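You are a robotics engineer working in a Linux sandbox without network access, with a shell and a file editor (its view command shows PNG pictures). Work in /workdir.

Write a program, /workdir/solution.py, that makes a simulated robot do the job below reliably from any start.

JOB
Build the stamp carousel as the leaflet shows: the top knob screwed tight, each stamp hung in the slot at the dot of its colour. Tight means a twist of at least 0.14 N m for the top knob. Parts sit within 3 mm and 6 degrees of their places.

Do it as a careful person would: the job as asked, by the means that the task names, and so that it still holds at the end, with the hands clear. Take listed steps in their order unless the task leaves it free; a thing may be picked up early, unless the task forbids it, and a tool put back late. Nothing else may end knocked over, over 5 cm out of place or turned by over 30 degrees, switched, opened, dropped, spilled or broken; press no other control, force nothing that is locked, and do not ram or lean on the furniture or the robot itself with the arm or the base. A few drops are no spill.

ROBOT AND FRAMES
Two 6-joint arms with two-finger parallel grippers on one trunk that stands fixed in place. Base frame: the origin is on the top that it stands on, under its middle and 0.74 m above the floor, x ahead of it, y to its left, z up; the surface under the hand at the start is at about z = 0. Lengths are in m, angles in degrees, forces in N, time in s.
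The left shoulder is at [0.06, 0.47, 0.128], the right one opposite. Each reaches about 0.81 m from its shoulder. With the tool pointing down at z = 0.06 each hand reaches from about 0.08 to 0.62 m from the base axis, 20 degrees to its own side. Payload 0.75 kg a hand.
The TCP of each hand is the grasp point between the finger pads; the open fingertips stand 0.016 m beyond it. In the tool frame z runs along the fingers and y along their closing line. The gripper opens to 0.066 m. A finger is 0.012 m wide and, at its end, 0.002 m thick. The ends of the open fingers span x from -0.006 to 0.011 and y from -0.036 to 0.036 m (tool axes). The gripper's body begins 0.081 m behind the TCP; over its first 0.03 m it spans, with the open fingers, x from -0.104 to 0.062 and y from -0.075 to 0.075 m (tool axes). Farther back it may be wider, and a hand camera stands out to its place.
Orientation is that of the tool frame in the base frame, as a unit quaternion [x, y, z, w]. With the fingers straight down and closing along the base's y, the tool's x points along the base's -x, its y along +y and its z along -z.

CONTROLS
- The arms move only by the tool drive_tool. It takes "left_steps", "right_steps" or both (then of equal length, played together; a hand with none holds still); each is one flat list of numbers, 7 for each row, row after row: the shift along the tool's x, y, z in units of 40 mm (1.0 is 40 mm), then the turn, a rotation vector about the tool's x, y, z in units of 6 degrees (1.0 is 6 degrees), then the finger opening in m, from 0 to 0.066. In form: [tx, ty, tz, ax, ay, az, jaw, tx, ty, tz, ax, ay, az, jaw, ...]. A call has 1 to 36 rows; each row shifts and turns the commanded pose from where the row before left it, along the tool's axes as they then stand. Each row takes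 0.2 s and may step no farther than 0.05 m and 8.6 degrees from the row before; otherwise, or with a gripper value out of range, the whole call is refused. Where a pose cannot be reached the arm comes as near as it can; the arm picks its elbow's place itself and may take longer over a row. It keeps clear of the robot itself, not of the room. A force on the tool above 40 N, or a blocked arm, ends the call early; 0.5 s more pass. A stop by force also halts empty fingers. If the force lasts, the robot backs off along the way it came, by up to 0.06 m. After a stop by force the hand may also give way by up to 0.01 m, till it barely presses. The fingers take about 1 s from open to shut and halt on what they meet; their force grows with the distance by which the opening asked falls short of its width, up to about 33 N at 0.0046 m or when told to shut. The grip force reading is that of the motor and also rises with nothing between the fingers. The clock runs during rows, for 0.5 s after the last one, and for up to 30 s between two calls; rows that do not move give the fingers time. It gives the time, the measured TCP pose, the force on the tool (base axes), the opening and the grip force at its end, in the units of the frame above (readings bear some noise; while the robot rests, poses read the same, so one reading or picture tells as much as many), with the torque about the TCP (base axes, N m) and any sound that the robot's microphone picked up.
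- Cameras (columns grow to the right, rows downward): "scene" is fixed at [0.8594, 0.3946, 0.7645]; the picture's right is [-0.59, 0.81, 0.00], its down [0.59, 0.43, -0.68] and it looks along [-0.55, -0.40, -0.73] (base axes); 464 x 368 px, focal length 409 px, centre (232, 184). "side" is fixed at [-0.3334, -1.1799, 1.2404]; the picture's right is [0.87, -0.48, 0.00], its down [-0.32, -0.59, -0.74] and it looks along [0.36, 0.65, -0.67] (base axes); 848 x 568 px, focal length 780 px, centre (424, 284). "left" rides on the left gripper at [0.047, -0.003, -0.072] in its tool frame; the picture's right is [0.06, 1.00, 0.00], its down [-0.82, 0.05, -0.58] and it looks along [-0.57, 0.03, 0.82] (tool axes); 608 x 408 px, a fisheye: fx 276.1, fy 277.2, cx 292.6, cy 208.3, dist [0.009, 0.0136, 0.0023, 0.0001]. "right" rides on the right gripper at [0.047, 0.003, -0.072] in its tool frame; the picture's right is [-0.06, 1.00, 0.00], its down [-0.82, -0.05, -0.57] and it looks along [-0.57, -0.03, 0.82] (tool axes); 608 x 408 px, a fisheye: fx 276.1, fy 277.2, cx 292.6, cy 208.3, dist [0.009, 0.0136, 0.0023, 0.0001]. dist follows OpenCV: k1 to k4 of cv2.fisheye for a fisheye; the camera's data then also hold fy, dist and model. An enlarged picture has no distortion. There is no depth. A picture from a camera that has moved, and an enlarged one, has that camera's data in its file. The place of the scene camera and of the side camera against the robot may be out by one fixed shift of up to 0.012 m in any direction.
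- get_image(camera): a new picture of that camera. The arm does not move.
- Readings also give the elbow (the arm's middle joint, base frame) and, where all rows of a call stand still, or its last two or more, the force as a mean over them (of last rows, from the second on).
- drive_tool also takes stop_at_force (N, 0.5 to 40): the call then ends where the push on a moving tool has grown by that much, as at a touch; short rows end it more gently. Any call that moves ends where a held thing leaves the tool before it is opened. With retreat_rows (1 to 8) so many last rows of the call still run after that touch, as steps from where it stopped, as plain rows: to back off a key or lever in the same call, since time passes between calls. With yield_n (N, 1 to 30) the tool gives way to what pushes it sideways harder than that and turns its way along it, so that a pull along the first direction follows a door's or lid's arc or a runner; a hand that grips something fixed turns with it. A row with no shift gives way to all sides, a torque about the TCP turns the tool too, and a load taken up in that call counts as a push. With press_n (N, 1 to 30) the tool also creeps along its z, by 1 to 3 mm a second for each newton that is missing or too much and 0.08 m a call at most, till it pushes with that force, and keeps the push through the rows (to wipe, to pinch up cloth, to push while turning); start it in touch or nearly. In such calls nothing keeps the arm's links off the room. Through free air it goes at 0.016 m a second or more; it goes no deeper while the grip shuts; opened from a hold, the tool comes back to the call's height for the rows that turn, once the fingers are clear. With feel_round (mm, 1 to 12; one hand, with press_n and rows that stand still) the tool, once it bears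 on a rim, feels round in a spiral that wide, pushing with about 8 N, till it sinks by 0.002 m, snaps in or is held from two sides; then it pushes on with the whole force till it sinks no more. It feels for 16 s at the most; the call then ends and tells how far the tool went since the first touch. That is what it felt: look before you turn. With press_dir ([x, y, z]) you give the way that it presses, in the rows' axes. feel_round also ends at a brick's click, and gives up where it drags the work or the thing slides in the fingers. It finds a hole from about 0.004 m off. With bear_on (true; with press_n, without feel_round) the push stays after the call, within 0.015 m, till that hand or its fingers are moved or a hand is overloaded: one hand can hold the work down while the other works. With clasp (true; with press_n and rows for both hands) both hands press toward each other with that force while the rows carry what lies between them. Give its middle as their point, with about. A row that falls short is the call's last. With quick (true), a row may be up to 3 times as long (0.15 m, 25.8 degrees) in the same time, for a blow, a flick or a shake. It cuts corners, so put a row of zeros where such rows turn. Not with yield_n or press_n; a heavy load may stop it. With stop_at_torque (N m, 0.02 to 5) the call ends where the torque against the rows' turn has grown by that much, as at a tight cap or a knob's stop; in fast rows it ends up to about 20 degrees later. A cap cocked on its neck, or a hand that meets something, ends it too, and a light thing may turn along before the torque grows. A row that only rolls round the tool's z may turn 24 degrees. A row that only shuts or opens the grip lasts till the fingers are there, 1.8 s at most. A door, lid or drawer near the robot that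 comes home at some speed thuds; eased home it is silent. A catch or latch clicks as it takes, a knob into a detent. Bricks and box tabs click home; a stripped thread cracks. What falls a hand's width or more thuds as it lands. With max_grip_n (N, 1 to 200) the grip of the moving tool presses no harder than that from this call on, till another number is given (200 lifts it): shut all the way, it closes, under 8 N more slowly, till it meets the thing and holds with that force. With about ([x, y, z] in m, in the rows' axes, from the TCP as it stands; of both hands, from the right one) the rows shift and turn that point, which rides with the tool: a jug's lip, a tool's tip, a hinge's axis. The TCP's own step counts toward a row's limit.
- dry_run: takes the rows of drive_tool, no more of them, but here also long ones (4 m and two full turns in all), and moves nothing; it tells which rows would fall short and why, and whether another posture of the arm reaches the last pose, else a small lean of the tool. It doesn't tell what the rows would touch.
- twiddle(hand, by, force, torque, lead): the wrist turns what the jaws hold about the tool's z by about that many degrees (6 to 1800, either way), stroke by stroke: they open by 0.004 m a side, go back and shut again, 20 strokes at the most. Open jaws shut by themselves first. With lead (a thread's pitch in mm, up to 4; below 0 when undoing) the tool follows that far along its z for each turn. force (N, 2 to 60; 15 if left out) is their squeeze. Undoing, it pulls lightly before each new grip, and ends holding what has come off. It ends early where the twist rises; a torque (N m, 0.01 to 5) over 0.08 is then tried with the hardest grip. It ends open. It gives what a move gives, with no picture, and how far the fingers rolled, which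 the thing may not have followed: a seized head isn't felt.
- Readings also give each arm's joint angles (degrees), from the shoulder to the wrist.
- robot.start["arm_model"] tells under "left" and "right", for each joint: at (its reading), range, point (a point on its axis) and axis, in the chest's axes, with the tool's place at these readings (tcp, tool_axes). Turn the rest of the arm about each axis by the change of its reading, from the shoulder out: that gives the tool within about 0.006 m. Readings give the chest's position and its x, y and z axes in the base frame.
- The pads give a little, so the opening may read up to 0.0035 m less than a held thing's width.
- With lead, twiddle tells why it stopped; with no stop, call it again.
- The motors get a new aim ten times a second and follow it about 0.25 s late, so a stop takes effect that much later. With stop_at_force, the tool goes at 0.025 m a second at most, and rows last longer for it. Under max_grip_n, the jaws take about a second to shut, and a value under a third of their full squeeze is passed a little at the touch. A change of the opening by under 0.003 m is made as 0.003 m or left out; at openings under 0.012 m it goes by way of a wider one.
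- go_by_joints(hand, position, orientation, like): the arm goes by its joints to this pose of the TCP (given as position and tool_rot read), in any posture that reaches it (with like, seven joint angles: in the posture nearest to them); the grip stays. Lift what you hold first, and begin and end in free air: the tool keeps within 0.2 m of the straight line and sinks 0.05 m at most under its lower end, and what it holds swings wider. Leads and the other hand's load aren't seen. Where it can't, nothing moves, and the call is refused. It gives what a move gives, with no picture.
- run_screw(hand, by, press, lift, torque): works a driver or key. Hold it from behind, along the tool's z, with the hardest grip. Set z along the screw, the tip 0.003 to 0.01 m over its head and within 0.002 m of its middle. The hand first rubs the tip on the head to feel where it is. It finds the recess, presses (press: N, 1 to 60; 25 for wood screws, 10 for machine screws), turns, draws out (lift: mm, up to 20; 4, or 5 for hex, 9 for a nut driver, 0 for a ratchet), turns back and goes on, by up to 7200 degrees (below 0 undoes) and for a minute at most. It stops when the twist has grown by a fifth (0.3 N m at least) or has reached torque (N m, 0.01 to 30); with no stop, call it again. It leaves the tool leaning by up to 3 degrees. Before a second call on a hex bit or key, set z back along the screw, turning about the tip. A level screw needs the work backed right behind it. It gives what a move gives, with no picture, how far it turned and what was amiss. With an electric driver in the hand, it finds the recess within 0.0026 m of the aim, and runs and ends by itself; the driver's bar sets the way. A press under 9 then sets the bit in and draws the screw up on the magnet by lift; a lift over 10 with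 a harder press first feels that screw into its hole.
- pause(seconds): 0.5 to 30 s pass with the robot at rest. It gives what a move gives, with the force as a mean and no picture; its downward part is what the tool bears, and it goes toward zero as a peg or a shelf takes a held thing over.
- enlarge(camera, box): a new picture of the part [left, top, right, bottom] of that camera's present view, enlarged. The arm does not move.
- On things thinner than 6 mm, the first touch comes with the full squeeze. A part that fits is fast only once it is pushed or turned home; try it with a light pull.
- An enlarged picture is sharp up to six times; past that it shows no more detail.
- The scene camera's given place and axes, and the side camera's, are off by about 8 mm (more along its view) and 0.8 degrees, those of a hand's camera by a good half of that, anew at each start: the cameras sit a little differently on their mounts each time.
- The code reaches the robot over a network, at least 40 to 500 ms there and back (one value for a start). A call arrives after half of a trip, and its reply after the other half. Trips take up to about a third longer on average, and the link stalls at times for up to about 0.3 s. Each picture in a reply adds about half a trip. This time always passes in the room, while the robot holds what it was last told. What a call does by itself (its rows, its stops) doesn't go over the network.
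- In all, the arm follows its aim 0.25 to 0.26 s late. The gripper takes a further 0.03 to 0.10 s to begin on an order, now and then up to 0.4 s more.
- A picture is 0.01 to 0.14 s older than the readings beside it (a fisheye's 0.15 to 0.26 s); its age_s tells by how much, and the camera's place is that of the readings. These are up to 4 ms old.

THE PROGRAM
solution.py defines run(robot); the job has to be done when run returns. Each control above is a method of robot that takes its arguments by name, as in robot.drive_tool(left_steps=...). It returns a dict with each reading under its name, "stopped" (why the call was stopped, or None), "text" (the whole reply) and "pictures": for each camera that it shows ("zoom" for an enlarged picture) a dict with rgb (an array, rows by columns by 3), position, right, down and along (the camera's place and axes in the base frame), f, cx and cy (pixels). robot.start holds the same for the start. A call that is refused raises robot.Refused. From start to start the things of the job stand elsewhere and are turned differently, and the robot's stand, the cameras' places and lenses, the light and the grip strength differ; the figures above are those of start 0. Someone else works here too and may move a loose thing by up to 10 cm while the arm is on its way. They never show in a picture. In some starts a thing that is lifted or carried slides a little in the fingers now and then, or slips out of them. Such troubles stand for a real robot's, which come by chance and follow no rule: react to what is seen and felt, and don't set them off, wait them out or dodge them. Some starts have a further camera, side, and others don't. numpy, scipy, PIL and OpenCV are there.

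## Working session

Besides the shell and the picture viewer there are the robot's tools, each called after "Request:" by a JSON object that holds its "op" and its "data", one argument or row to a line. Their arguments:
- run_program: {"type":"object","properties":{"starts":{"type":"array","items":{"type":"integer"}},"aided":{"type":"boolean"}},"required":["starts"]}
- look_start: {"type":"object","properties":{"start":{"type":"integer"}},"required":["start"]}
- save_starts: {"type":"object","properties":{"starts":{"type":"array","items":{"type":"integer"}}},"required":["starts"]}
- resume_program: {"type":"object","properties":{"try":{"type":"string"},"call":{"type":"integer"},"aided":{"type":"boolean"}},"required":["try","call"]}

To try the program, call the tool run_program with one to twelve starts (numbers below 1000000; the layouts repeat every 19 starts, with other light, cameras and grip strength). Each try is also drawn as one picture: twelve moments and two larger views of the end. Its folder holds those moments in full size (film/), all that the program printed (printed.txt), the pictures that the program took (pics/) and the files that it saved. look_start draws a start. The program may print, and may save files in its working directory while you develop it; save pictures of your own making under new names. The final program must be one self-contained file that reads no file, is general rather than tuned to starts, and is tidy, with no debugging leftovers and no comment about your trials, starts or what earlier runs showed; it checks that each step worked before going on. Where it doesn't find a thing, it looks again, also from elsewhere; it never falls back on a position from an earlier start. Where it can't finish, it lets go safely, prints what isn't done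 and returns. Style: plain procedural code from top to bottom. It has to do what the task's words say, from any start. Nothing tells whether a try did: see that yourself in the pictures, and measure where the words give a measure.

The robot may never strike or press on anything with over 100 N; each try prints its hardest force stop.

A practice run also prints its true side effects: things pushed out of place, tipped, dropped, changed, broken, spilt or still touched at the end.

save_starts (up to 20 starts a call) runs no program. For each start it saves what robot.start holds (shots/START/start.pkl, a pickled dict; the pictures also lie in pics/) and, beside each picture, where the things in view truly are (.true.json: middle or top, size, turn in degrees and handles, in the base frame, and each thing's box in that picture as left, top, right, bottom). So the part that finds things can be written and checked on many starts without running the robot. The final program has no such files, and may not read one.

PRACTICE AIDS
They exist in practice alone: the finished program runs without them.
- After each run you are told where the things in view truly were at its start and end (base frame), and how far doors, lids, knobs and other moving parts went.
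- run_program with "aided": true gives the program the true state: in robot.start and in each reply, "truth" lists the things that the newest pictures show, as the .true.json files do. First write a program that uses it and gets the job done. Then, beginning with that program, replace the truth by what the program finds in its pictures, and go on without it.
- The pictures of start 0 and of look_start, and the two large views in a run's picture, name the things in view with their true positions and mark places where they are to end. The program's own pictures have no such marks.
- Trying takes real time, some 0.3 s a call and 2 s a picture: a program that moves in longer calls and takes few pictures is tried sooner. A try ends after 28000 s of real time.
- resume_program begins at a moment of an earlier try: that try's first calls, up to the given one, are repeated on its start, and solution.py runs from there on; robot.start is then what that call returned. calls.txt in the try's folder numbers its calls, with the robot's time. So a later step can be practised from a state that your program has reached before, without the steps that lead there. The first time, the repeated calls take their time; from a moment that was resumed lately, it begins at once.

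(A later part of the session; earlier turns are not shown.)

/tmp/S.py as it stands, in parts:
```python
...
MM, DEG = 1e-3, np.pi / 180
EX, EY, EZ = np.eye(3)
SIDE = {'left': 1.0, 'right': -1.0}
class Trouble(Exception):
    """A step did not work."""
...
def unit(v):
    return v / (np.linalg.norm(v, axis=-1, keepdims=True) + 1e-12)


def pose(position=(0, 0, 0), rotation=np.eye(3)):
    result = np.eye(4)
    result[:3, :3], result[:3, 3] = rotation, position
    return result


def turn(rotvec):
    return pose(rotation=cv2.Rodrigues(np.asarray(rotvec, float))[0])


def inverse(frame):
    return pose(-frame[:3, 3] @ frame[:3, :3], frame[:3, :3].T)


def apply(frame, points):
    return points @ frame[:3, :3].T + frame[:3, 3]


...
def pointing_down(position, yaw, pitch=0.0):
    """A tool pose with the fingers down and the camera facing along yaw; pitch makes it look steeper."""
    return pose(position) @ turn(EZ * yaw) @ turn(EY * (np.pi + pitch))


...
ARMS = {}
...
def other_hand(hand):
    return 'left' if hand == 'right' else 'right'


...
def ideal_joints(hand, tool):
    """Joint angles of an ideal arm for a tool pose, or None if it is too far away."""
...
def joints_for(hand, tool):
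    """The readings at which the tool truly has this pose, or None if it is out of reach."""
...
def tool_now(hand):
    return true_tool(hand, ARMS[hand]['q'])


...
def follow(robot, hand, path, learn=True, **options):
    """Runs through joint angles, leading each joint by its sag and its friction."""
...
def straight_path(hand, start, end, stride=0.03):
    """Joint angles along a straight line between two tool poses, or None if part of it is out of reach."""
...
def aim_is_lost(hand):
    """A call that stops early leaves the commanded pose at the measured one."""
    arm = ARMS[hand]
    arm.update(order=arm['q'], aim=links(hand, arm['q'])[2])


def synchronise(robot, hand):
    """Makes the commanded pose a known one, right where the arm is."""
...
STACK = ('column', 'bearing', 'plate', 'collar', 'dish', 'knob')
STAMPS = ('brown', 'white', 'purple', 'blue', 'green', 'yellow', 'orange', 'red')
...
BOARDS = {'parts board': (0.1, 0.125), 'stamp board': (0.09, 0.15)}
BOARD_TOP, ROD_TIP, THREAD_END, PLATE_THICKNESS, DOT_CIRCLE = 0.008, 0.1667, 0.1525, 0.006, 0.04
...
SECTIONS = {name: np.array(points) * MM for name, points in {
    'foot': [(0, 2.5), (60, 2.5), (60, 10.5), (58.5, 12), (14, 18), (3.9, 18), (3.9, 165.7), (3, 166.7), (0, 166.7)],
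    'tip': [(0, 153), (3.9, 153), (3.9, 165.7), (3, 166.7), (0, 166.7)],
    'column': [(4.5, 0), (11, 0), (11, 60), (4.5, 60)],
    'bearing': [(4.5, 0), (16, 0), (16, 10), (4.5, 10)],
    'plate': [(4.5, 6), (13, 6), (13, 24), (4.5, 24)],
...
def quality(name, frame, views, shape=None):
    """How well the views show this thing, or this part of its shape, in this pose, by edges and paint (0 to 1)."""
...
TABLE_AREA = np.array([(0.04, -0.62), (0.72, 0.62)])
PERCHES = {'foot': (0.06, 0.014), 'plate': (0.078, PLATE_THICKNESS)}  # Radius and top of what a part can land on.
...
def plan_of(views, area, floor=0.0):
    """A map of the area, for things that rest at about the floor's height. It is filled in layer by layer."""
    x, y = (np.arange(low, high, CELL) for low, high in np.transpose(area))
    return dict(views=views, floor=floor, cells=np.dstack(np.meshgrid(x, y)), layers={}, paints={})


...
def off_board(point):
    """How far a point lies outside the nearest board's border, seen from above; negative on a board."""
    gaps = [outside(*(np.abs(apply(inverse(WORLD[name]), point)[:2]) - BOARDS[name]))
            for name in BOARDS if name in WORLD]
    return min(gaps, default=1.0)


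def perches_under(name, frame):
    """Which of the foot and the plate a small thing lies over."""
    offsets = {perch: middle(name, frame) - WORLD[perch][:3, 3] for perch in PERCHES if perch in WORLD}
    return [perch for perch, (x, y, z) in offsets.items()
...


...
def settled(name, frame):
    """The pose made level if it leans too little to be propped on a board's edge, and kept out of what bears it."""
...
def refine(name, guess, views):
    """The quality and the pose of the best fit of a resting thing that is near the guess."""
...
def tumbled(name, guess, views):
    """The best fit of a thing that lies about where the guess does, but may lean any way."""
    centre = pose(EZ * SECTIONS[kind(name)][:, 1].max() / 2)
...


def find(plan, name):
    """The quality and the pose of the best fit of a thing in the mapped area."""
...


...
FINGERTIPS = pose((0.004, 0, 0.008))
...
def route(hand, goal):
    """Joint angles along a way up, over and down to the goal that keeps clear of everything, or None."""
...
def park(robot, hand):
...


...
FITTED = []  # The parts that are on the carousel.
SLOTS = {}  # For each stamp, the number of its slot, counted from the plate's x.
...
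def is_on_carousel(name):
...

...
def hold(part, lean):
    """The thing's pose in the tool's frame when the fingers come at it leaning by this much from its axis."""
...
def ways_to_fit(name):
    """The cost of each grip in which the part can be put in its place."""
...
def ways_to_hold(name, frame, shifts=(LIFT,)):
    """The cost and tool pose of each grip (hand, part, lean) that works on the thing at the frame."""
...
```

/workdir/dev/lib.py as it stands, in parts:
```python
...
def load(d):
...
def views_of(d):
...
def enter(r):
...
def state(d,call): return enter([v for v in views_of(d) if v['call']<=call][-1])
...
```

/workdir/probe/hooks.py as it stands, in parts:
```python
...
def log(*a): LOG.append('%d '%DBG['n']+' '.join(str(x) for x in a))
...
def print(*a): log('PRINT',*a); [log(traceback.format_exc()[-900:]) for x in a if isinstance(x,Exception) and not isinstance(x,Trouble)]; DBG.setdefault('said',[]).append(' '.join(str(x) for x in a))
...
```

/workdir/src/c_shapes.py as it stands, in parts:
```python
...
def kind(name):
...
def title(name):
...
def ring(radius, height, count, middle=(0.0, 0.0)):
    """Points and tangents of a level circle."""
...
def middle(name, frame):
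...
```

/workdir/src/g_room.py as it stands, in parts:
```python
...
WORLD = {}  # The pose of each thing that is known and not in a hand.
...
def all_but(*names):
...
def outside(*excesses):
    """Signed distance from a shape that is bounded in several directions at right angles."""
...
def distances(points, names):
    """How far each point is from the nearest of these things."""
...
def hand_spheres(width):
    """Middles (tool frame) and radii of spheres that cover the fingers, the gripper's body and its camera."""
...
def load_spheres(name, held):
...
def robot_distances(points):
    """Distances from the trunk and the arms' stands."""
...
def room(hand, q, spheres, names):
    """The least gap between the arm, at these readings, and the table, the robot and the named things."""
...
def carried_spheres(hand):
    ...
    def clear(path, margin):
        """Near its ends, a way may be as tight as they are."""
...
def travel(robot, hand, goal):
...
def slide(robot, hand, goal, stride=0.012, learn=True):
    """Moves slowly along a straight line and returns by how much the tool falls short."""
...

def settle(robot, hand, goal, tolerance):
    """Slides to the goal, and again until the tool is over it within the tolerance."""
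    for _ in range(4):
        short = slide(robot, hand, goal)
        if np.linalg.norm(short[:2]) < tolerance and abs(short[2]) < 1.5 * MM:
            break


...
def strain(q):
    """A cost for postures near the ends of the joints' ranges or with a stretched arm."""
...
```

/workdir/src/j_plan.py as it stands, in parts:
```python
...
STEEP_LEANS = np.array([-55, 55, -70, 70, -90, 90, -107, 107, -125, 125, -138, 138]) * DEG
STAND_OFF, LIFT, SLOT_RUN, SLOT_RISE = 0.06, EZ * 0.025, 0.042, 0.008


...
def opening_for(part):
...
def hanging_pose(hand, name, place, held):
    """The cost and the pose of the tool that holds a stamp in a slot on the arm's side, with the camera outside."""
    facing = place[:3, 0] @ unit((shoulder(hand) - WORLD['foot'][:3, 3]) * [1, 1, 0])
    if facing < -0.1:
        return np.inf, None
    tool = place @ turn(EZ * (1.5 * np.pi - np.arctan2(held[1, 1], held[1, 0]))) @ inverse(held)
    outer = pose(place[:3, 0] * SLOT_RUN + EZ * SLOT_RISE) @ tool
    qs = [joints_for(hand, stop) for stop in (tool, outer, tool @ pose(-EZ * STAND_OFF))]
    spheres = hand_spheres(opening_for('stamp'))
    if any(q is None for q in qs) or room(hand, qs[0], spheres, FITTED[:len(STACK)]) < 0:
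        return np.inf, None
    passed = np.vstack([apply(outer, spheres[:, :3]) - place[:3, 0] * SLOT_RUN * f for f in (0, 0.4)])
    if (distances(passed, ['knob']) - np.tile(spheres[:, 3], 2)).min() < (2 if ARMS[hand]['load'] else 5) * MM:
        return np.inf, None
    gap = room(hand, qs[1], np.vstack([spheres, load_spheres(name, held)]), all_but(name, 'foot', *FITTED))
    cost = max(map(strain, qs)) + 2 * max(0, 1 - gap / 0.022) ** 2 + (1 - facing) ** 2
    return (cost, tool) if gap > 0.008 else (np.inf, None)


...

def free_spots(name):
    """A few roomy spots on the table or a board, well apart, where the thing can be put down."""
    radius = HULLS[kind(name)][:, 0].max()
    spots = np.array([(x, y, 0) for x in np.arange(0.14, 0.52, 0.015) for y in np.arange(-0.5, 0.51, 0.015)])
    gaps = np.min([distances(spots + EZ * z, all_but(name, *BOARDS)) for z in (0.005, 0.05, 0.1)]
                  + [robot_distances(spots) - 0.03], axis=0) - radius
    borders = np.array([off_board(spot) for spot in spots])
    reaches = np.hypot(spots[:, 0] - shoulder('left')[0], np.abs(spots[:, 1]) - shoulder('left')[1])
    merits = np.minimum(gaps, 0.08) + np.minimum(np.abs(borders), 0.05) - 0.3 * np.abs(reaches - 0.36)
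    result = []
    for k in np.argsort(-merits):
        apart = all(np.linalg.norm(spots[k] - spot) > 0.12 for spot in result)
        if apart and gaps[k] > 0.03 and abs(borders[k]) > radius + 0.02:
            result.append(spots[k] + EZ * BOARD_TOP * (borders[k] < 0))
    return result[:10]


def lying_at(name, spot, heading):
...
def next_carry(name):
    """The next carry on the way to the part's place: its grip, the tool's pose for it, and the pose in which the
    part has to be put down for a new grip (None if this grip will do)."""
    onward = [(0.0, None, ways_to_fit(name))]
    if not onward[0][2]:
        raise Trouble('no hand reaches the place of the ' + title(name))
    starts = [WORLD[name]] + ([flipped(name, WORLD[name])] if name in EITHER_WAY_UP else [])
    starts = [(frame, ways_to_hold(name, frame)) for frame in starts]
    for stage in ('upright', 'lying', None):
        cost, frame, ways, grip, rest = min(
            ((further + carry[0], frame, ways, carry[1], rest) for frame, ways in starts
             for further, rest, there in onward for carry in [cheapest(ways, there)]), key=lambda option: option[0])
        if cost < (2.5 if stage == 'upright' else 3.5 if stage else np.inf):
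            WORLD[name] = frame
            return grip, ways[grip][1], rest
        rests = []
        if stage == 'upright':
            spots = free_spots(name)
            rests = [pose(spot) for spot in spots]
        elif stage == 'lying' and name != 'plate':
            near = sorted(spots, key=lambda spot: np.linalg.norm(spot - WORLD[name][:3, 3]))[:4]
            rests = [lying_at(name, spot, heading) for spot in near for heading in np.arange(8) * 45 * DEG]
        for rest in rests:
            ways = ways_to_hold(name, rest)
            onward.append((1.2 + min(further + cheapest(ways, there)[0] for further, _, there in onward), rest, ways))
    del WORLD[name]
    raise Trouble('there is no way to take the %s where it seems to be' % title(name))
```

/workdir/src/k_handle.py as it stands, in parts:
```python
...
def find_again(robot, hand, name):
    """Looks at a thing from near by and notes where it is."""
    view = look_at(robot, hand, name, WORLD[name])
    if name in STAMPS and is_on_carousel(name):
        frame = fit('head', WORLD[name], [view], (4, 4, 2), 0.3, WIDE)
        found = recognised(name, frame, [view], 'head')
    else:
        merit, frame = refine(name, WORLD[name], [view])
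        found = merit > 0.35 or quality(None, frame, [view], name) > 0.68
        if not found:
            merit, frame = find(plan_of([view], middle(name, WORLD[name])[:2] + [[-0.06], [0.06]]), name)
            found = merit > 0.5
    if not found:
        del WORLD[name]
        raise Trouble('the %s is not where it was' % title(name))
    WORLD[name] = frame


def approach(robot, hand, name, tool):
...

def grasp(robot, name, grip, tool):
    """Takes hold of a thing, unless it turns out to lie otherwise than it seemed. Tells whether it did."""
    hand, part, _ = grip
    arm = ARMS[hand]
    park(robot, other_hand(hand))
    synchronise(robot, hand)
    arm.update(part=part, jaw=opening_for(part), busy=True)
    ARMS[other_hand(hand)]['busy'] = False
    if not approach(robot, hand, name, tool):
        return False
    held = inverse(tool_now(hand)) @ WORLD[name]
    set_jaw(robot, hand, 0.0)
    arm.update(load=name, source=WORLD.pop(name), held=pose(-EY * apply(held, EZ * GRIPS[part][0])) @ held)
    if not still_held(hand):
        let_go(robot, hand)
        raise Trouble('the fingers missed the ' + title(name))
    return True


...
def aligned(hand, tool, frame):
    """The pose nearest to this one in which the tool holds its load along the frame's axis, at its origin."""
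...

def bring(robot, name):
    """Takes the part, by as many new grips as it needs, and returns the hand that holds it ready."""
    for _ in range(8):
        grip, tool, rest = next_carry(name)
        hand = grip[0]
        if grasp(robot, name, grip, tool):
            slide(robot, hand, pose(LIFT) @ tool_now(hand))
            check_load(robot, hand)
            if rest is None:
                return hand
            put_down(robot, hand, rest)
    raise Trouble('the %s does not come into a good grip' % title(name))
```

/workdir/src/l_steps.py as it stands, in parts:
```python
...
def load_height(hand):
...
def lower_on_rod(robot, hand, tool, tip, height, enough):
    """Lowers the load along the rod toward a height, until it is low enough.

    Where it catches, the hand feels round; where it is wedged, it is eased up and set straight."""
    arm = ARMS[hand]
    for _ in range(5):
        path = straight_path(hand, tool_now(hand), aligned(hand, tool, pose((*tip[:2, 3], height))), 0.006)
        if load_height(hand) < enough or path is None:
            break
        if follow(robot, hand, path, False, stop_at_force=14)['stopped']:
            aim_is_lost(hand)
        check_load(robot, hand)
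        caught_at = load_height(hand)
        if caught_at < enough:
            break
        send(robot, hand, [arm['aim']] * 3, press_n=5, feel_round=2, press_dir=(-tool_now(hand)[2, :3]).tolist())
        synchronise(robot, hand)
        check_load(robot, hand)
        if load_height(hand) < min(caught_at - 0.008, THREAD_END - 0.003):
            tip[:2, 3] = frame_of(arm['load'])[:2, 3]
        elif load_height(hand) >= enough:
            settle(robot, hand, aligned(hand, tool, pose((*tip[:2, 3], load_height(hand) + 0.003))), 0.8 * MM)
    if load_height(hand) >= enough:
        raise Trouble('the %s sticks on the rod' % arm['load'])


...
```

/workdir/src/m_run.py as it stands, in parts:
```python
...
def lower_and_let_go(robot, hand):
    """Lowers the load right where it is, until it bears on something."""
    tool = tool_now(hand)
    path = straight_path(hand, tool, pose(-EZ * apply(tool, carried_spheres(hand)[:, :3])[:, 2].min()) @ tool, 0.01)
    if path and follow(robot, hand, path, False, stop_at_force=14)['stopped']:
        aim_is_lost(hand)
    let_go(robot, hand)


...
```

```bash
cd /workdir && cat > e.py <<'E'
from dev.ed import *
cut('j_plan.py','''    passed = np.vstack([apply(outer''','''    cost = max(map(strain, qs))''','''    in_the_way = all_but(name, 'foot', *FITTED) + ['knob']
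    gap = room(hand, qs[1], np.vstack([spheres, load_spheres(name, held)]), in_the_way)
''')
sub('j_plan.py','''    del WORLD[name]
    raise Trouble('there is no way to take the %s where it seems to be' % title(name))''','''    return None, None, None''')
sub('j_plan.py','''    """The next carry on the way to the part's place: its grip, the tool's pose for it, and the pose in which the
    part has to be put down for a new grip (None if this grip will do)."""''','''    """The next carry on the way to the part's place: its grip (None if there is none), the tool's pose for it, and
    the pose in which the part has to be put down for a new grip (None if this grip will do)."""''')
open('/workdir/src/j_plan.py','a').write('''def best_shove(name):
    """The hand and the tool's first and last pose that push a hemmed-in thing toward open space, or None."""
    centre, body = middle(name, WORLD[name]), load_spheres(name, WORLD[name])[:, :3]
    centre[2] = max(centre[2], body[:, 2].min() + 0.011)
    spheres, options = hand_spheres(SHOVE_JAW), []
    for way in ring(1, 0, 16)[0]:
        moved = [body + way * SHOVE * f for f in (0, 0.3, 0.6, 1)]
        gaps = [min(distances(points, all_but(name, *BOARDS, *perches_under(name, WORLD[name]))).min(),
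                    robot_distances(points).min()) for points in moved]
        climbs = distances(moved[-1], [board for board in BOARDS if board in WORLD]).min() < -4 * MM
        if min(gaps) < min(gaps[0], 0) - 2 * MM or off_table(centre + way * SHOVE) > max(off_table(centre), 0):
            continue
        space = min(distances(centre + way * SHOVE + np.outer([0.03, 0.08], EZ), all_but(name, *BOARDS)).min(),
                    robot_distances(moved[-1]).min())
        behind = centre - np.outer(np.arange(0, 0.1, 0.002), way)
        start = behind[np.argmax(distances(behind, [name]) > 0.014)]
        for hand, yaw, pitch in product(SIDE, np.arange(0, 360, 20) * DEG, np.array([0, -25, 25, 38, 50]) * DEG):
            tools = [pointing_down(start + way * (SHOVE + 0.01) * f, yaw, pitch) @ inverse(FINGERTIPS)
                     for f in np.linspace(0, 1, 5)]
            q = joints_for(hand, tools[0])
            if q is not None:
                options.append((0.01 * (strain(q) + abs(pitch)) + 0.03 * climbs - space, hand, tools))
    for _, hand, tools in sorted(options, key=lambda option: option[0]):
        stops = [(tool @ pose(-EZ * STAND_OFF * f), names) for f in (0, 0.5, 1)
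                 for tool, names in ((tools[0], WORLD), (tools[-1], all_but(name)))]
        stops = ((joints_for(hand, tool), names) for tool, names in stops + [(tool, all_but(name)) for tool in tools])
        if all(q is not None and room(hand, q, spheres, names) > MM for q, names in stops):
            return hand, tools[0], tools[-1]
    return None


''')
sub('j_plan.py','''STAND_OFF, LIFT, SLOT_RUN, SLOT_RISE = 0.06, EZ * 0.025, 0.042, 0.008
''','''STAND_OFF, LIFT, SLOT_RUN, SLOT_RISE, SHOVE, SHOVE_JAW = 0.06, EZ * 0.025, 0.042, 0.008, 0.045, 0.008
''')
sub('j_plan.py','''def free_spots(name):''','''def off_table(point):
    """How far a point lies outside the middle of the table, where things are safe from its edges."""
    return outside(abs(point[0] - 0.33) - 0.2, abs(point[1]) - 0.52)


def free_spots(name):''')
sub('k_handle.py','''        merit, frame = refine(name, WORLD[name], [view])
        found = merit > 0.35 or quality(None, frame, [view], name) > 0.68
        if not found:
            merit, frame = find(plan_of([view], middle(name, WORLD[name])[:2] + [[-0.06], [0.06]]), name)
            found = merit > 0.5
''','''        merit, frame = refine(name, WORLD[name], [view])
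        edges = quality(None, frame, [view], name)
        found = merit > 0.35 or edges > 0.68
        if edges < 0.6 and name not in PERCHES:
            leaning = tumbled(name, WORLD[name], [view])
            if quality(None, leaning, [view], name) > max(0.6, edges + 0.15) and quality(name, leaning, [view]) > 0.32:
                found, frame = True, settled(name, leaning)
        if not found:
            merit, frame = find(plan_of([view], middle(name, WORLD[name])[:2] + [[-0.06], [0.06]]), name)
            found = merit > 0.5
''')
sub('k_handle.py','''def bring(robot, name):''','''def shove(robot, name):
    """Pushes a thing that no grip reaches into the open, with the fingertips."""
    way = None if is_on_carousel(name) else best_shove(name)
    if way is None:
        return
    hand, start, end = way
    make_ready(robot, hand, SHOVE_JAW)
    before = middle(name, WORLD[name])
    travel(robot, hand, start @ pose(-EZ * STAND_OFF))
    if np.linalg.norm(middle(name, WORLD[name]) - before) < 0.007:
        settle(robot, hand, start, 2 * MM)
        feel_along(robot, hand, end, 0.006)
        slide(robot, hand, tool_now(hand) @ pose(-EZ * STAND_OFF))


def bring(robot, name):''')
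sub('k_handle.py','''    before = middle(name, WORLD[name])
    travel(robot, hand, start @ pose(-EZ * STAND_OFF))
    if np.linalg.norm(middle(name, WORLD[name]) - before) < 0.007:
        settle(robot, hand, start, 2 * MM)
        feel_along(robot, hand, end, 0.006)
        slide(robot, hand, tool_now(hand) @ pose(-EZ * STAND_OFF))
''','''    travel(robot, hand, start @ pose(-EZ * STAND_OFF))
    settle(robot, hand, start, 2 * MM)
    feel_along(robot, hand, end)
    slide(robot, hand, tool_now(hand) @ pose(-EZ * STAND_OFF))
''')
sub('k_handle.py','''        grip, tool, rest = next_carry(name)
''','''        grip, tool, rest = next_carry(name)
        if grip is None:
            shove(robot, name)
            del WORLD[name]
            raise Trouble('no grip reached the ' + title(name))
''')
sub('k_handle.py','''    park(robot, other_hand(hand))
    synchronise(robot, hand)
    arm.update(part=part, jaw=opening_for(part), busy=True)
    ARMS[other_hand(hand)]['busy'] = False
''','''    arm['part'] = part
    make_ready(robot, hand, opening_for(part))
''')
sub('k_handle.py','''def grasp(robot, name, grip, tool):''','''def make_ready(robot, hand, opening):
    """Makes this the working hand, with the other one out of its way."""
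    park(robot, other_hand(hand))
    synchronise(robot, hand)
    ARMS[hand].update(jaw=opening, busy=True)
    ARMS[other_hand(hand)]['busy'] = False


def grasp(robot, name, grip, tool):''')
sub('g_room.py','''def settle(robot''','''def feel_along(robot, hand, goal):
    """Moves slowly along a straight line until the tool is there or meets resistance."""
    path = straight_path(hand, tool_now(hand), goal, 0.006)
    if path and follow(robot, hand, path, False, stop_at_force=14)['stopped']:
        aim_is_lost(hand)


def settle(robot''')
sub('l_steps.py','''        path = straight_path(hand, tool_now(hand), aligned(hand, tool, pose((*tip[:2, 3], height))), 0.006)
        if load_height(hand) < enough or path is None:
            break
        if follow(robot, hand, path, False, stop_at_force=14)['stopped']:
            aim_is_lost(hand)
''','''        if load_height(hand) < enough:
            break
        feel_along(robot, hand, aligned(hand, tool, pose((*tip[:2, 3], height))))
''')
sub('m_run.py','''    path = straight_path(hand, tool, pose(-EZ * apply(tool, carried_spheres(hand)[:, :3])[:, 2].min()) @ tool, 0.01)
    if path and follow(robot, hand, path, False, stop_at_force=14)['stopped']:
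        aim_is_lost(hand)
''','''    feel_along(robot, hand, pose(-EZ * apply(tool, carried_spheres(hand)[:, :3])[:, 2].min()) @ tool)
''')
E
python e.py; tail -c 300 src/j_plan.py | cat -A | tail -5; grep -n -B4 "def best_shove" src/j_plan.py; cat > t84.py <<'E'
from dev.lib import *
# rim bearing: tumbled fallback and far search
for c in (118,214):
    v=state('041_start234',c); t=time.time(); f=tumbled('bearing',WORLD['bearing'],[v]); print(middle('bearing',f)/MM,f[:3,2],quality(None,f,[v],'bearing'),quality('bearing',f,[v]),time.time()-t)
rs=views_of('041_start234')
for a,b in ((100,115),(119,151),(152,183),(184,211)):
    vs=[enter(r) for r in rs if a<=r['call']<=b]; WORLD.pop('bearing',None); t=time.time()
    m,f=find(plan_of(vs,TABLE_AREA),'bearing'); print(len(vs),m,middle('bearing',f)/MM,f[:3,2],time.time()-t)
WORLD['bearing']=f; g,tool,rest=next_carry('bearing'); print(g,rest)
st=pickle.load(open('runs/038_start215/states.pkl','rb')); a,w,f,s=st[max(st)]; ARMS.update(a); WORLD.clear(); WORLD.update(w); FITTED[:]=f; SLOTS.update(s)
t=time.time(); print(middle('green',WORLD['green'])/MM,WORLD['green'][:3,2],WORLD['foot'][:3,3]/MM); r=best_shove('green'); print(time.time()-t,r and (r[0],r[1][:3,3]/MM,r[2][:3,3]/MM,r[1][:3,:3]))
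E
python t84.py
```

```text
        if all(q is not None and room(hand, q, spheres, names) > MM for q, names in stops):$
            return hand, tools[0], tools[-1]$
    return None$
$
$
191-            onward.append((1.2 + min(further + cheapest(ways, there)[0] for further, _, there in onward), rest, ways))
192-    return None, None, None
193-
194-
195:def best_shove(name):
[467.07 277.21  14.67] [-0.05 -1.    0.  ] 0.921743900376051 0.9037368388988781 1.65183424949646
[467.18 277.18  14.54] [-0.05 -1.    0.  ] 0.9376620787383839 0.9297857839180711 1.6717700958251953
6 0.5830326649285279 [467.58 277.54  16.03] [0.05 1.   0.01] 2.5665504932403564
14 0.5944394506119858 [466.4  277.67  16.01] [ 0.05  1.   -0.  ] 4.180066347122192
14 0.61737402115183 [467.03 277.45  16.  ] [0.04 1.   0.  ] 4.30259895324707
12 0.5796032323871373 [467.55 277.58  16.04] [0.05 1.   0.01] 3.8941798210144043
('left', 'bearing', np.float64(-0.7330382858376184)) None
[ 231.97 -113.34   13.83] [-0.98  0.21 -0.07] [242.99 -44.47   0.  ]
1.8027048110961914 None
```

```bash
cd /workdir && cat > e.py <<'E'
from dev.ed import *
sub('j_plan.py','np.array([0, -25, 25, 38, 50])','np.array([0, 25, -25, -38, -48])')
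E
python e.py; cat > t85.py <<'E'
from dev.lib import *
st=pickle.load(open('runs/038_start215/states.pkl','rb')); a,w,f,s=st[max(st)]; ARMS.update(a); WORLD.clear(); WORLD.update(w); FITTED[:]=f; SLOTS.update(s)
t=time.time(); print(middle('green',WORLD['green'])/MM,WORLD['green'][:3,2],WORLD['foot'][:3,3]/MM); r=best_shove('green'); print(time.time()-t,r and (r[0],r[1][:3,3]/MM,r[2][:3,3]/MM,r[1][:3,:3]))
# random drops round the source spots and the carousel
rng=np.random.default_rng(0); ks=sorted(st); out=[]
for i in range(60):
    j=rng.integers(0,11); name=(STACK+STAMPS)[j]; a,w,f,s=st[ks[j]]; ARMS.update({h:dict(x) for h,x in a.items()}); WORLD.clear(); WORLD.update(w); FITTED[:]=f
    if name=='plate': continue
    src=WORLD.pop(name)[:3,3]
    while True:
        p=(src+(WORLD['foot'][:3,3]-src)*rng.uniform(0,1)**2+rng.normal(size=3)*.05)*[1,1,0]; p[2]=BOARD_TOP*(off_board(p)<0)
        fr=settled(name,lying_at(name,p,rng.uniform(0,7)) if rng.random()<(.9 if name in STAMPS+('column',) else .4) else pose(p))
        b=load_spheres(name,fr)[:,:3]
        if min(distances(b,all_but(*BOARDS)).min(),robot_distances(b).min())>0 and fr[2,3]<.03 and not perches_under(name,fr): break
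    WORLD[name]=fr; t=time.time(); log=[]
    for k in range(4):
        if next_carry(name)[0] is not None: log.append('ok'); break
        r=best_shove(name)
        if r is None: log.append('STUCK'); break
        d=unit((r[2]-r[1])[:3,3]); log.append('shove%.0f'%(np.arctan2(d[1],d[0])/DEG)+'' if route(r[0],r[1]@pose(-EZ*STAND_OFF)) else 'NOROUTE'); WORLD[name]=settled(name,pose(d*SHOVE)@WORLD[name])
    if log!=['ok']: print(name,middle(name,fr)/MM,fr[:3,2],'R%.0f'%(np.linalg.norm((middle(name,fr)-WORLD['foot'][:3,3])[:2])/MM),log,round(time.time()-t),flush=True)
    out.append(log==['ok'])
print(np.mean(out),len(out))
E
timeout 570 python t85.py
```

```text
[ 231.97 -113.34   13.83] [-0.98  0.21 -0.07] [242.99 -44.47   0.  ]
1.7770676612854004 None
white [ 255.8  -136.79   13.95] [-0.74  0.67 -0.07] R92 ['STUCK'] 11
purple [ 249.15 -140.36   13.95] [ 0.55  0.83 -0.07] R95 ['STUCK'] 10
bearing [348.59 104.74  13.  ] [0. 0. 1.] R184 ['STUCK'] 9
blue [ 255.72 -162.95   13.95] [-0.96 -0.25 -0.07] R117 ['STUCK'] 10
brown [142.31 -23.8   13.95] [-1.    0.07 -0.07] R103 ['STUCK'] 8
0.9152542372881356 59
```

```bash
cd /workdir && cat > t86.py <<'E'
from dev.lib import *
import collections
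st=pickle.load(open('runs/038_start215/states.pkl','rb')); a,w,f,s=st[max(st)]; ARMS.update(a); WORLD.clear(); WORLD.update(w); FITTED[:]=f; SLOTS.update(s)
print({n:(middle(n,f)/MM if kind(n) in SECTIONS else f[:3,3]/MM).round().tolist() for n,f in WORLD.items()})
C=collections.Counter(); o=S.room
def rm(h,q,sp,names):
    r=o(h,q,sp,names)
    if r<=MM: C[min(['']+list(names),key=lambda n:o(h,q,sp,[n] if n else []))]+=1
    else: C['ok']+=1
    return r
S.room=rm
print(best_shove('green'),C)
E
python t86.py
```

```text
{'leaflet': [559.0, -70.0, -0.0], 'parts board': [283.0, 193.0, 0.0], 'stamp board': [306.0, -317.0, 0.0], 'foot': [243.0, -44.0, 83.0], 'column': [243.0, -44.0, 50.0], 'bearing': [243.0, -44.0, 85.0], 'plate': [243.0, -45.0, 102.0], 'collar': [243.0, -44.0, 124.0], 'dish': [243.0, -44.0, 144.0], 'knob': [243.0, -44.0, 166.0], 'brown': [213.0, 9.0, 84.0], 'white': [260.0, 15.0, 84.0], 'blue': [302.0, -61.0, 84.0], 'green': [232.0, -113.0, 14.0], 'yellow': [226.0, -104.0, 84.0], 'orange': [189.0, -75.0, 84.0], 'red': [183.0, -28.0, 84.0], 'purple': [297.0, -14.0, 84.0]}
None Counter({'dish': 493, 'orange': 89, 'knob': 64, 'blue': 64, 'plate': 60, 'red': 58, 'yellow': 45, 'purple': 39, 'brown': 26, '': 25, 'collar': 22, 'white': 21, 'foot': 15, 'ok': 12, 'green': 5})
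```

```bash
cd /workdir && cat >> t86.py <<'E'
S.room=o
name='green'; centre=middle(name,WORLD[name]); body=load_spheres(name, WORLD[name])[:, :3]; sp=hand_spheres(.008)
for way in ring(1,0,16)[0]:
    behind = centre - np.outer(np.arange(0, 0.1, 0.002), way); start = behind[np.argmax(distances(behind, [name]) > 0.014)]
    print(way,[round(float(distances(body+way*SHOVE*f,all_but(name,*BOARDS)).min()/MM),1) for f in (0,.3,.6,1)],start/MM,np.linalg.norm((start-WORLD['foot'][:3,3])[:2])/MM)
start=centre+EX*.046
for pitch in (-48,48):
  for yaw in (60,100,120):
    t=pointing_down(start,yaw*DEG,pitch*DEG)@inverse(FINGERTIPS); q=joints_for('right',t); print(pitch,yaw,t[:3,2],t[:3,0],ideal_joints('right',t)/DEG,q is not None and {n:round(float(room('right',q,sp,[n])/MM)) for n in WORLD})
E
python t86.py | tail -22
```

```text
[1. 0. 0.] [0.0, -1.5, -3.8, -3.3] [ 183.97 -113.34   13.83] 90.70054966920208
[0.92 0.38 0.  ] [0.0, -4.6, -5.4, -5.8] [ 189.47 -130.94   13.83] 101.69649520224982
[0.71 0.71 0.  ] [0.0, -4.6, -5.8, -7.4] [ 209.35 -135.97   13.83] 97.49028969982025
[0.38 0.92 0.  ] [0.0, -4.8, -5.8, -7.9] [ 222.02 -137.36   13.83] 95.2310292064126
[0. 1. 0.] [0.0, -4.8, -5.3, -7.1] [ 231.97 -139.34   13.83] 95.51086534929007
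[-0.38  0.92  0.  ] [0.0, -4.8, -5.3, -5.4] [ 245.75 -146.6    13.83] 102.17021599699575
[-0.71  0.71  0.  ] [0.0, -4.8, -5.3, -5.3] [ 267.33 -148.69   13.83] 107.0324243364468
[-0.92  0.38  0.  ] [0.0, -2.9, -4.9, -5.3] [ 276.32 -131.71   13.83] 93.39159335362639
[-1.  0.  0.] [0.0, 1.9, 2.0, 5.5] [ 279.97 -113.34   13.83] 78.17441353313612
[-0.92 -0.38  0.  ] [0.0, 3.5, 10.2, 20.4] [276.32 -94.97  13.83] 60.510409381973304
[-0.71 -0.71  0.  ] [0.0, 7.4, 17.6, 32.6] [257.43 -87.88  13.83] 45.755237652836
[-0.38 -0.92  0.  ] [0.0, 10.3, 22.6, 39.4] [241.16 -91.17  13.83] 46.73614227749001
[-0. -1.  0.] [0.0, 11.1, 24.1, 41.7] [231.97 -87.34  13.83] 44.266276574554425
[ 0.38 -0.92  0.  ] [0.0, 8.8, 19.9, 34.7] [219.73 -83.77  13.83] 45.677029430255416
[ 0.71 -0.71  0.  ] [0.0, 5.1, 12.4, 22.6] [199.45 -80.81  13.83] 56.720109531744804
[ 0.92 -0.38  0.  ] [0.0, 0.3, 2.5, 7.7] [187.63 -94.97  13.83] 74.9389013291231
-48 60 [ 0.37  0.64 -0.67] [-0.33 -0.58 -0.74] [  57.75   10.16  138.77  174.28   16.98 -176.03] False
-48 100 [-0.13  0.73 -0.67] [ 0.12 -0.66 -0.74] [  40.3    16.75  127.11   81.86   40.4  -128.22] {'leaflet': 5, 'parts board': 5, 'stamp board': 5, 'foot': 5, 'column': 5, 'bearing': 5, 'plate': 5, 'collar': 5, 'dish': 5, 'knob': 5, 'brown': 5, 'white': 5, 'blue': 5, 'green': 1, 'yellow': 5, 'orange': 5, 'red': 5, 'purple': 5}
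-48 120 [-0.37  0.64 -0.67] [ 0.33 -0.58 -0.74] [  37.47   22.98  115.63   63.35   55.53 -127.34] {'leaflet': 5, 'parts board': 5, 'stamp board': 5, 'foot': 5, 'column': 5, 'bearing': 5, 'plate': 5, 'collar': 5, 'dish': 5, 'knob': 5, 'brown': 5, 'white': 5, 'blue': 5, 'green': 2, 'yellow': 5, 'orange': 5, 'red': 5, 'purple': 5}
48 60 [-0.37 -0.64 -0.67] [-0.33 -0.58  0.74] [ 58.96  58.56  47.65  -0.91 121.77  -1.17] {'leaflet': -3, 'parts board': -3, 'stamp board': -3, 'foot': -13, 'column': -3, 'bearing': -3, 'plate': -26, 'collar': -12, 'dish': -8, 'knob': -3, 'brown': -3, 'white': -6, 'blue': -16, 'green': -3, 'yellow': -3, 'orange': -3, 'red': -3, 'purple': -26}
48 100 [ 0.13 -0.73 -0.67] [ 0.12 -0.66  0.74] [ 69.55  51.11  62.49 -23.42 108.61 -29.34] {'leaflet': -3, 'parts board': -3, 'stamp board': -3, 'foot': -10, 'column': -14, 'bearing': -11, 'plate': -36, 'collar': -14, 'dish': -25, 'knob': -22, 'brown': -22, 'white': -55, 'blue': -14, 'green': -3, 'yellow': -3, 'orange': -6, 'red': -8, 'purple': -23}
48 120 [ 0.37 -0.64 -0.67] [ 0.33 -0.58  0.74] [ 74.2   44.46  75.67 -32.42  96.45 -38.61] {'leaflet': -3, 'parts board': -3, 'stamp board': -3, 'foot': -16, 'column': -15, 'bearing': -17, 'plate': -36, 'collar': -22, 'dish': -31, 'knob': -4, 'brown': -48, 'white': -19, 'blue': -10, 'green': -5, 'yellow': -10, 'orange': -13, 'red': -28, 'purple': -15}
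```

```bash
cd /workdir && cat > e.py <<'E'
from dev.ed import *
sub('j_plan.py','distances(behind, [name]) > 0.014)]','distances(behind, [name]) > 0.02)]')
sub('j_plan.py','way * (SHOVE + 0.01) * f','way * (SHOVE + 0.012) * f')
sub('j_plan.py','0.045, 0.008\n','0.04, 0.004\n')
E
python e.py; cat > t86.py <<'E'
from dev.lib import *
st=pickle.load(open('runs/038_start215/states.pkl','rb')); a,w,f,s=st[max(st)]; ARMS.update(a); WORLD.clear(); WORLD.update(w); FITTED[:]=f; SLOTS.update(s)
name='green'; centre=middle(name,WORLD[name]); sp=hand_spheres(.004)
for pitch in (-38,-48,-55):
  for yaw in (100,120):
    print(pitch,yaw)
    for dx in (54,41,28,15,2):
      t=pointing_down(centre+EX*dx*MM,yaw*DEG,pitch*DEG)@inverse(FINGERTIPS); q=joints_for('right',t); base=room('right',q,sp,[]); print('  ',dx,round(base/MM),{n:round(float(g/MM)) for n in all_but(name) for g in [room('right',q,sp,[n])] if g<base})
E
python t86.py;  timeout 570 python t85.py
```

```text
-38 100
   54 4 {}
   41 4 {}
   28 4 {'foot': 2}
   15 4 {'foot': 0, 'yellow': 3}
   2 4 {'foot': 0, 'yellow': 1}
-38 120
   54 4 {}
   41 4 {}
   28 4 {'foot': 1}
   15 4 {'foot': -1}
   2 4 {'foot': 0, 'plate': 1, 'dish': 2, 'yellow': 3}
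-48 100
   54 5 {}
   41 5 {}
   28 5 {'foot': 1}
   15 5 {'foot': -1}
   2 5 {'foot': -1}
-48 120
   54 5 {}
   41 5 {}
   28 5 {'foot': 1}
   15 5 {'foot': -1}
   2 5 {'foot': 0}
-55 100
   54 5 {'stamp board': 3}
   41 5 {'stamp board': 3, 'foot': 5}
   28 5 {'stamp board': 3, 'foot': 1}
   15 5 {'stamp board': 3, 'foot': 0}
   2 5 {'stamp board': 3, 'foot': 0}
-55 120
   54 5 {'stamp board': 3}
   41 5 {'stamp board': 3}
   28 5 {'stamp board': 3, 'foot': 1}
   15 5 {'stamp board': 3, 'foot': 0}
   2 5 {'stamp board': 3, 'foot': 0}
[ 231.97 -113.34   13.83] [-0.98  0.21 -0.07] [242.99 -44.47   0.  ]
1.6843857765197754 None
white [ 255.8  -136.79   13.95] [-0.74  0.67 -0.07] R92 ['STUCK'] 11
purple [ 249.15 -140.36   13.95] [ 0.55  0.83 -0.07] R95 ['shove23', 'shove-158', 'shove23', 'shove-158'] 43
bearing [348.59 104.74  13.  ] [0. 0. 1.] R184 ['STUCK'] 10
blue [ 255.72 -162.95   13.95] [-0.96 -0.25 -0.07] R117 ['STUCK'] 11
brown [142.31 -23.8   13.95] [-1.    0.07 -0.07] R103 ['STUCK'] 11
0.9152542372881356 59
```

```bash
cd /workdir && for r in 041_start228 041_start229 038_start215; do sed -n 5,19p runs/$r/log.txt | cut -c1-130; done; cat > t87.py <<'E'
from dev.lib import *
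st=pickle.load(open('runs/038_start215/states.pkl','rb')); ks=sorted(st); a,w,f,s=st[ks[1]]; ARMS.update(a); WORLD.clear(); WORLD.update(w); FITTED[:]=f; SLOTS.update(s)
print({n:(middle(n,f)/MM if kind(n) in SECTIONS else f[:3,3]/MM).round().tolist() for n,f in WORLD.items()})
WORLD['bearing']=pose((.3486,.1047,.008))
print({(g[0],round(g[2]/DEG)):round(c[0],1) for g,c in ways_to_hold('bearing',WORLD['bearing']).items()},{(g[0],round(g[2]/DEG)):round(c[0],1) for g,c in ways_to_fit('bearing').items()})
sp=hand_spheres(.048)
for spin in range(0,360,30):
    t=WORLD['bearing']@turn(EZ*spin*DEG)@inverse(hold('bearing',0)); q=joints_for('left',t)
    if q is not None: base=room('left',q,sp,[]); print(spin,{n:round(float(g/MM),1) for n in all_but('bearing') for g in [room('left',q,sp,[n])] if g<base})
E
python t87.py
```

```text
38 ===== column t=83 cpu=89 wall=257
39 go_by_joints t=113 [] [-1 -0 -2] w66.1 g0
41   refine foot q 0.77 [-0.1 -0.1 -0.6] [0.0 -0.0 0.0]
42   slide r [362 -38 126] short [-0.3 0.6 5.1][0.6 -0.3 -0.1] [12 14 2] w44.1 g0
43   refine foot q 0.78 [-0.3 0.0 0.2] [-0.1 0.0 -0.0]
44   slide r [361 -38 110] short [0.3 0.1 3.0][0.3 -0.2 -0.1] [10 15 2] w44.1 g0
45   slide r [361 -38 102] short [0.2 0.1 1.4][0.2 -0.0 0.2] [10 14 1] w44.1 g0
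46   jaw 0 [9 14 2] w7.6 g33
47   slide r [361 -38 117] short [1.8 2.7 5.1][0.9 -0.6 0.0] [-9 -11 -17] w7.6 g32
48   slide r [237 -37 118] short [0.7 1.5 15.9][1.7 -0.5 -0.2] [8 17 -11] w7.6 g33
49   slide r [237 -37 102] short [-0.4 2.6 0.6][0.4 -0.2 0.1] [3 7 2] w7.6 g33
50   jaw 44 [4 8 -1] w43.7 g0
51   slide r [238 -38 161] short [0.5 0.4 1.9][0.1 -0.0 -0.0] [-0 0 -5] w43.7 g0
52   carousel [0.2 0.1 -0.9] tilt[-0.1 0.1] yaw -0.0 sup 0.74
52  carry column ('left', 'column') lean -28 from [413 336 38] [0.00 -0.00 1.00] rest None
38 ===== column t=80 cpu=94 wall=268
39 go_by_joints t=110 [] [-2 0 -4] w65.9 g0
41   refine foot q 0.79 [0.7 -0.8 -1.2] [-0.0 0.1 -0.0]
42   slide l [264 9 126] short [-0.7 0.6 -1.0][0.1 0.1 -0.2] [-0 -0 4] w44.0 g0
43   refine foot q 0.78 [-0.2 0.7 0.5] [-0.1 -0.0 0.0]
44   slide l [264 9 111] short [0.1 0.1 0.9][-0.2 -0.2 0.0] [-1 2 2] w44.0 g0
45   slide l [264 9 103] short [-0.4 0.3 -0.5][0.1 0.1 0.0] [1 -1 3] w44.0 g0
46   jaw 0 [1 -3 2] w7.8 g20
47   slide l [264 9 116] short [0.7 -3.4 8.1][-1.1 -0.5 -0.1] [-5 9 -16] w7.8 g20
48   slide l [227 -24 120] short [0.5 -3.2 13.3][-1.7 -0.5 0.2] [-6 16 -14] w7.8 g20
49   slide l [227 -24 104] short [0.1 -3.1 2.9][-1.1 -0.5 0.3] [1 -1 -1] w7.8 g20
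50   jaw 44 [2 -5 -3] w43.7 g0
51   slide l [228 -24 160] short [1.0 -0.2 3.4][-0.3 -0.1 0.1] [-5 10 -5] w43.7 g0
52   carousel [0.5 -2.2 -0.3] tilt[0.2 0.0] yaw -0.0 sup 0.79
52  carry column ('left', 'column') lean -28 from [282 319 38] [0.00 0.00 1.00] rest None
38 ===== column t=93 cpu=88 wall=486
40   refine foot q 0.77 [-0.0 0.2 0.3] [-0.1 0.1 -0.0]
41   slide r [316 -33 127] short [-0.4 -0.3 -0.6][0.1 -0.1 -0.0] [1 1 3] w44.0 g0
42   refine foot q 0.81 [-0.0 0.2 0.3] [-0.0 0.0 0.0]
43   slide r [316 -33 112] short [-0.5 -0.1 -0.2][-0.1 0.0 -0.0] [1 0 3] w44.0 g0
44   slide r [316 -33 104] short [0.3 -0.3 0.7][0.0 -0.0 -0.1] [-0 -1 3] w44.0 g0
45   jaw 0 [-1 -2 4] w7.7 g26
46   slide r [316 -33 119] short [2.7 3.2 9.2][1.3 -0.7 -0.0] [-4 -7 -16] w7.7 g26
47   slide r [238 -37 118] short [-7.6 5.0 15.5][2.2 -0.5 1.1] [8 14 -11] w7.7 g26
48   slide r [238 -37 102] short [-7.4 5.1 -0.3][0.4 0.1 0.7] [5 6 5] w7.7 g26
49   jaw 44 [2 5 -0] w43.7 g0
50   slide r [237 -37 163] short [0.3 -0.1 2.7][0.4 -0.1 0.1] [0 2 -4] w43.7 g0
51   carousel [0.4 0.0 0.2] tilt[0.1 0.1] yaw 0.0 sup 0.73
51  carry column ('left', 'column') lean -28 from [336 308 38] [-0.00 -0.00 1.00] rest None
54 TEXT 3.06 times; it has an f, cx and cy of its own
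{'leaflet': [559.0, -70.0, -0.0], 'parts board': [283.0, 193.0, 0.0], 'stamp board': [306.0, -317.0, 0.0], 'plate': [287.0, 160.0, 20.0], 'dish': [409.0, -345.0, 16.0], 'knob': [446.0, -448.0, 11.0], 'collar': [189.0, 350.0, 10.0], 'blue': [253.0, -367.0, 40.0], 'green': [270.0, -189.0, 40.0], 'purple': [443.0, -301.0, 14.0], 'red': [350.0, -246.0, 40.0], 'yellow': [313.0, -391.0, 40.0], 'orange': [219.0, -293.0, 40.0], 'white': [270.0, -247.0, 40.0], 'bearing': [398.0, 282.0, 11.0], 'brown': [350.0, -188.0, 40.0], 'foot': [243.0, -46.0, 83.0], 'column': [243.0, -46.0, 50.0]}
{} {('left', -15): np.float64(0.0), ('left', 15): np.float64(0.5), ('left', -28): np.float64(0.0), ('left', -42): np.float64(0.1), ('left', 42): np.float64(0.1), ('right', 0): np.float64(0.0), ('right', -15): np.float64(0.0), ('right', 15): np.float64(0.3), ('right', -28): np.float64(0.0), ('right', -42): np.float64(0.1), ('right', 42): np.float64(0.1)}
0 {'parts board': 0.9, 'plate': -0.7}
30 {'parts board': 0.9, 'plate': -0.7}
60 {'parts board': 0.9, 'plate': -0.7}
90 {'parts board': 0.9, 'plate': -0.7}
150 {'parts board': 0.9, 'plate': -0.7}
180 {'parts board': 0.9, 'plate': -0.7}
210 {'parts board': 0.9, 'plate': -0.7}
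240 {'parts board': 0.9, 'plate': -0.7}
270 {'parts board': 0.9, 'plate': -0.7}
300 {'parts board': 0.9, 'plate': -0.7}
330 {'parts board': 0.9, 'plate': -0.7}
```

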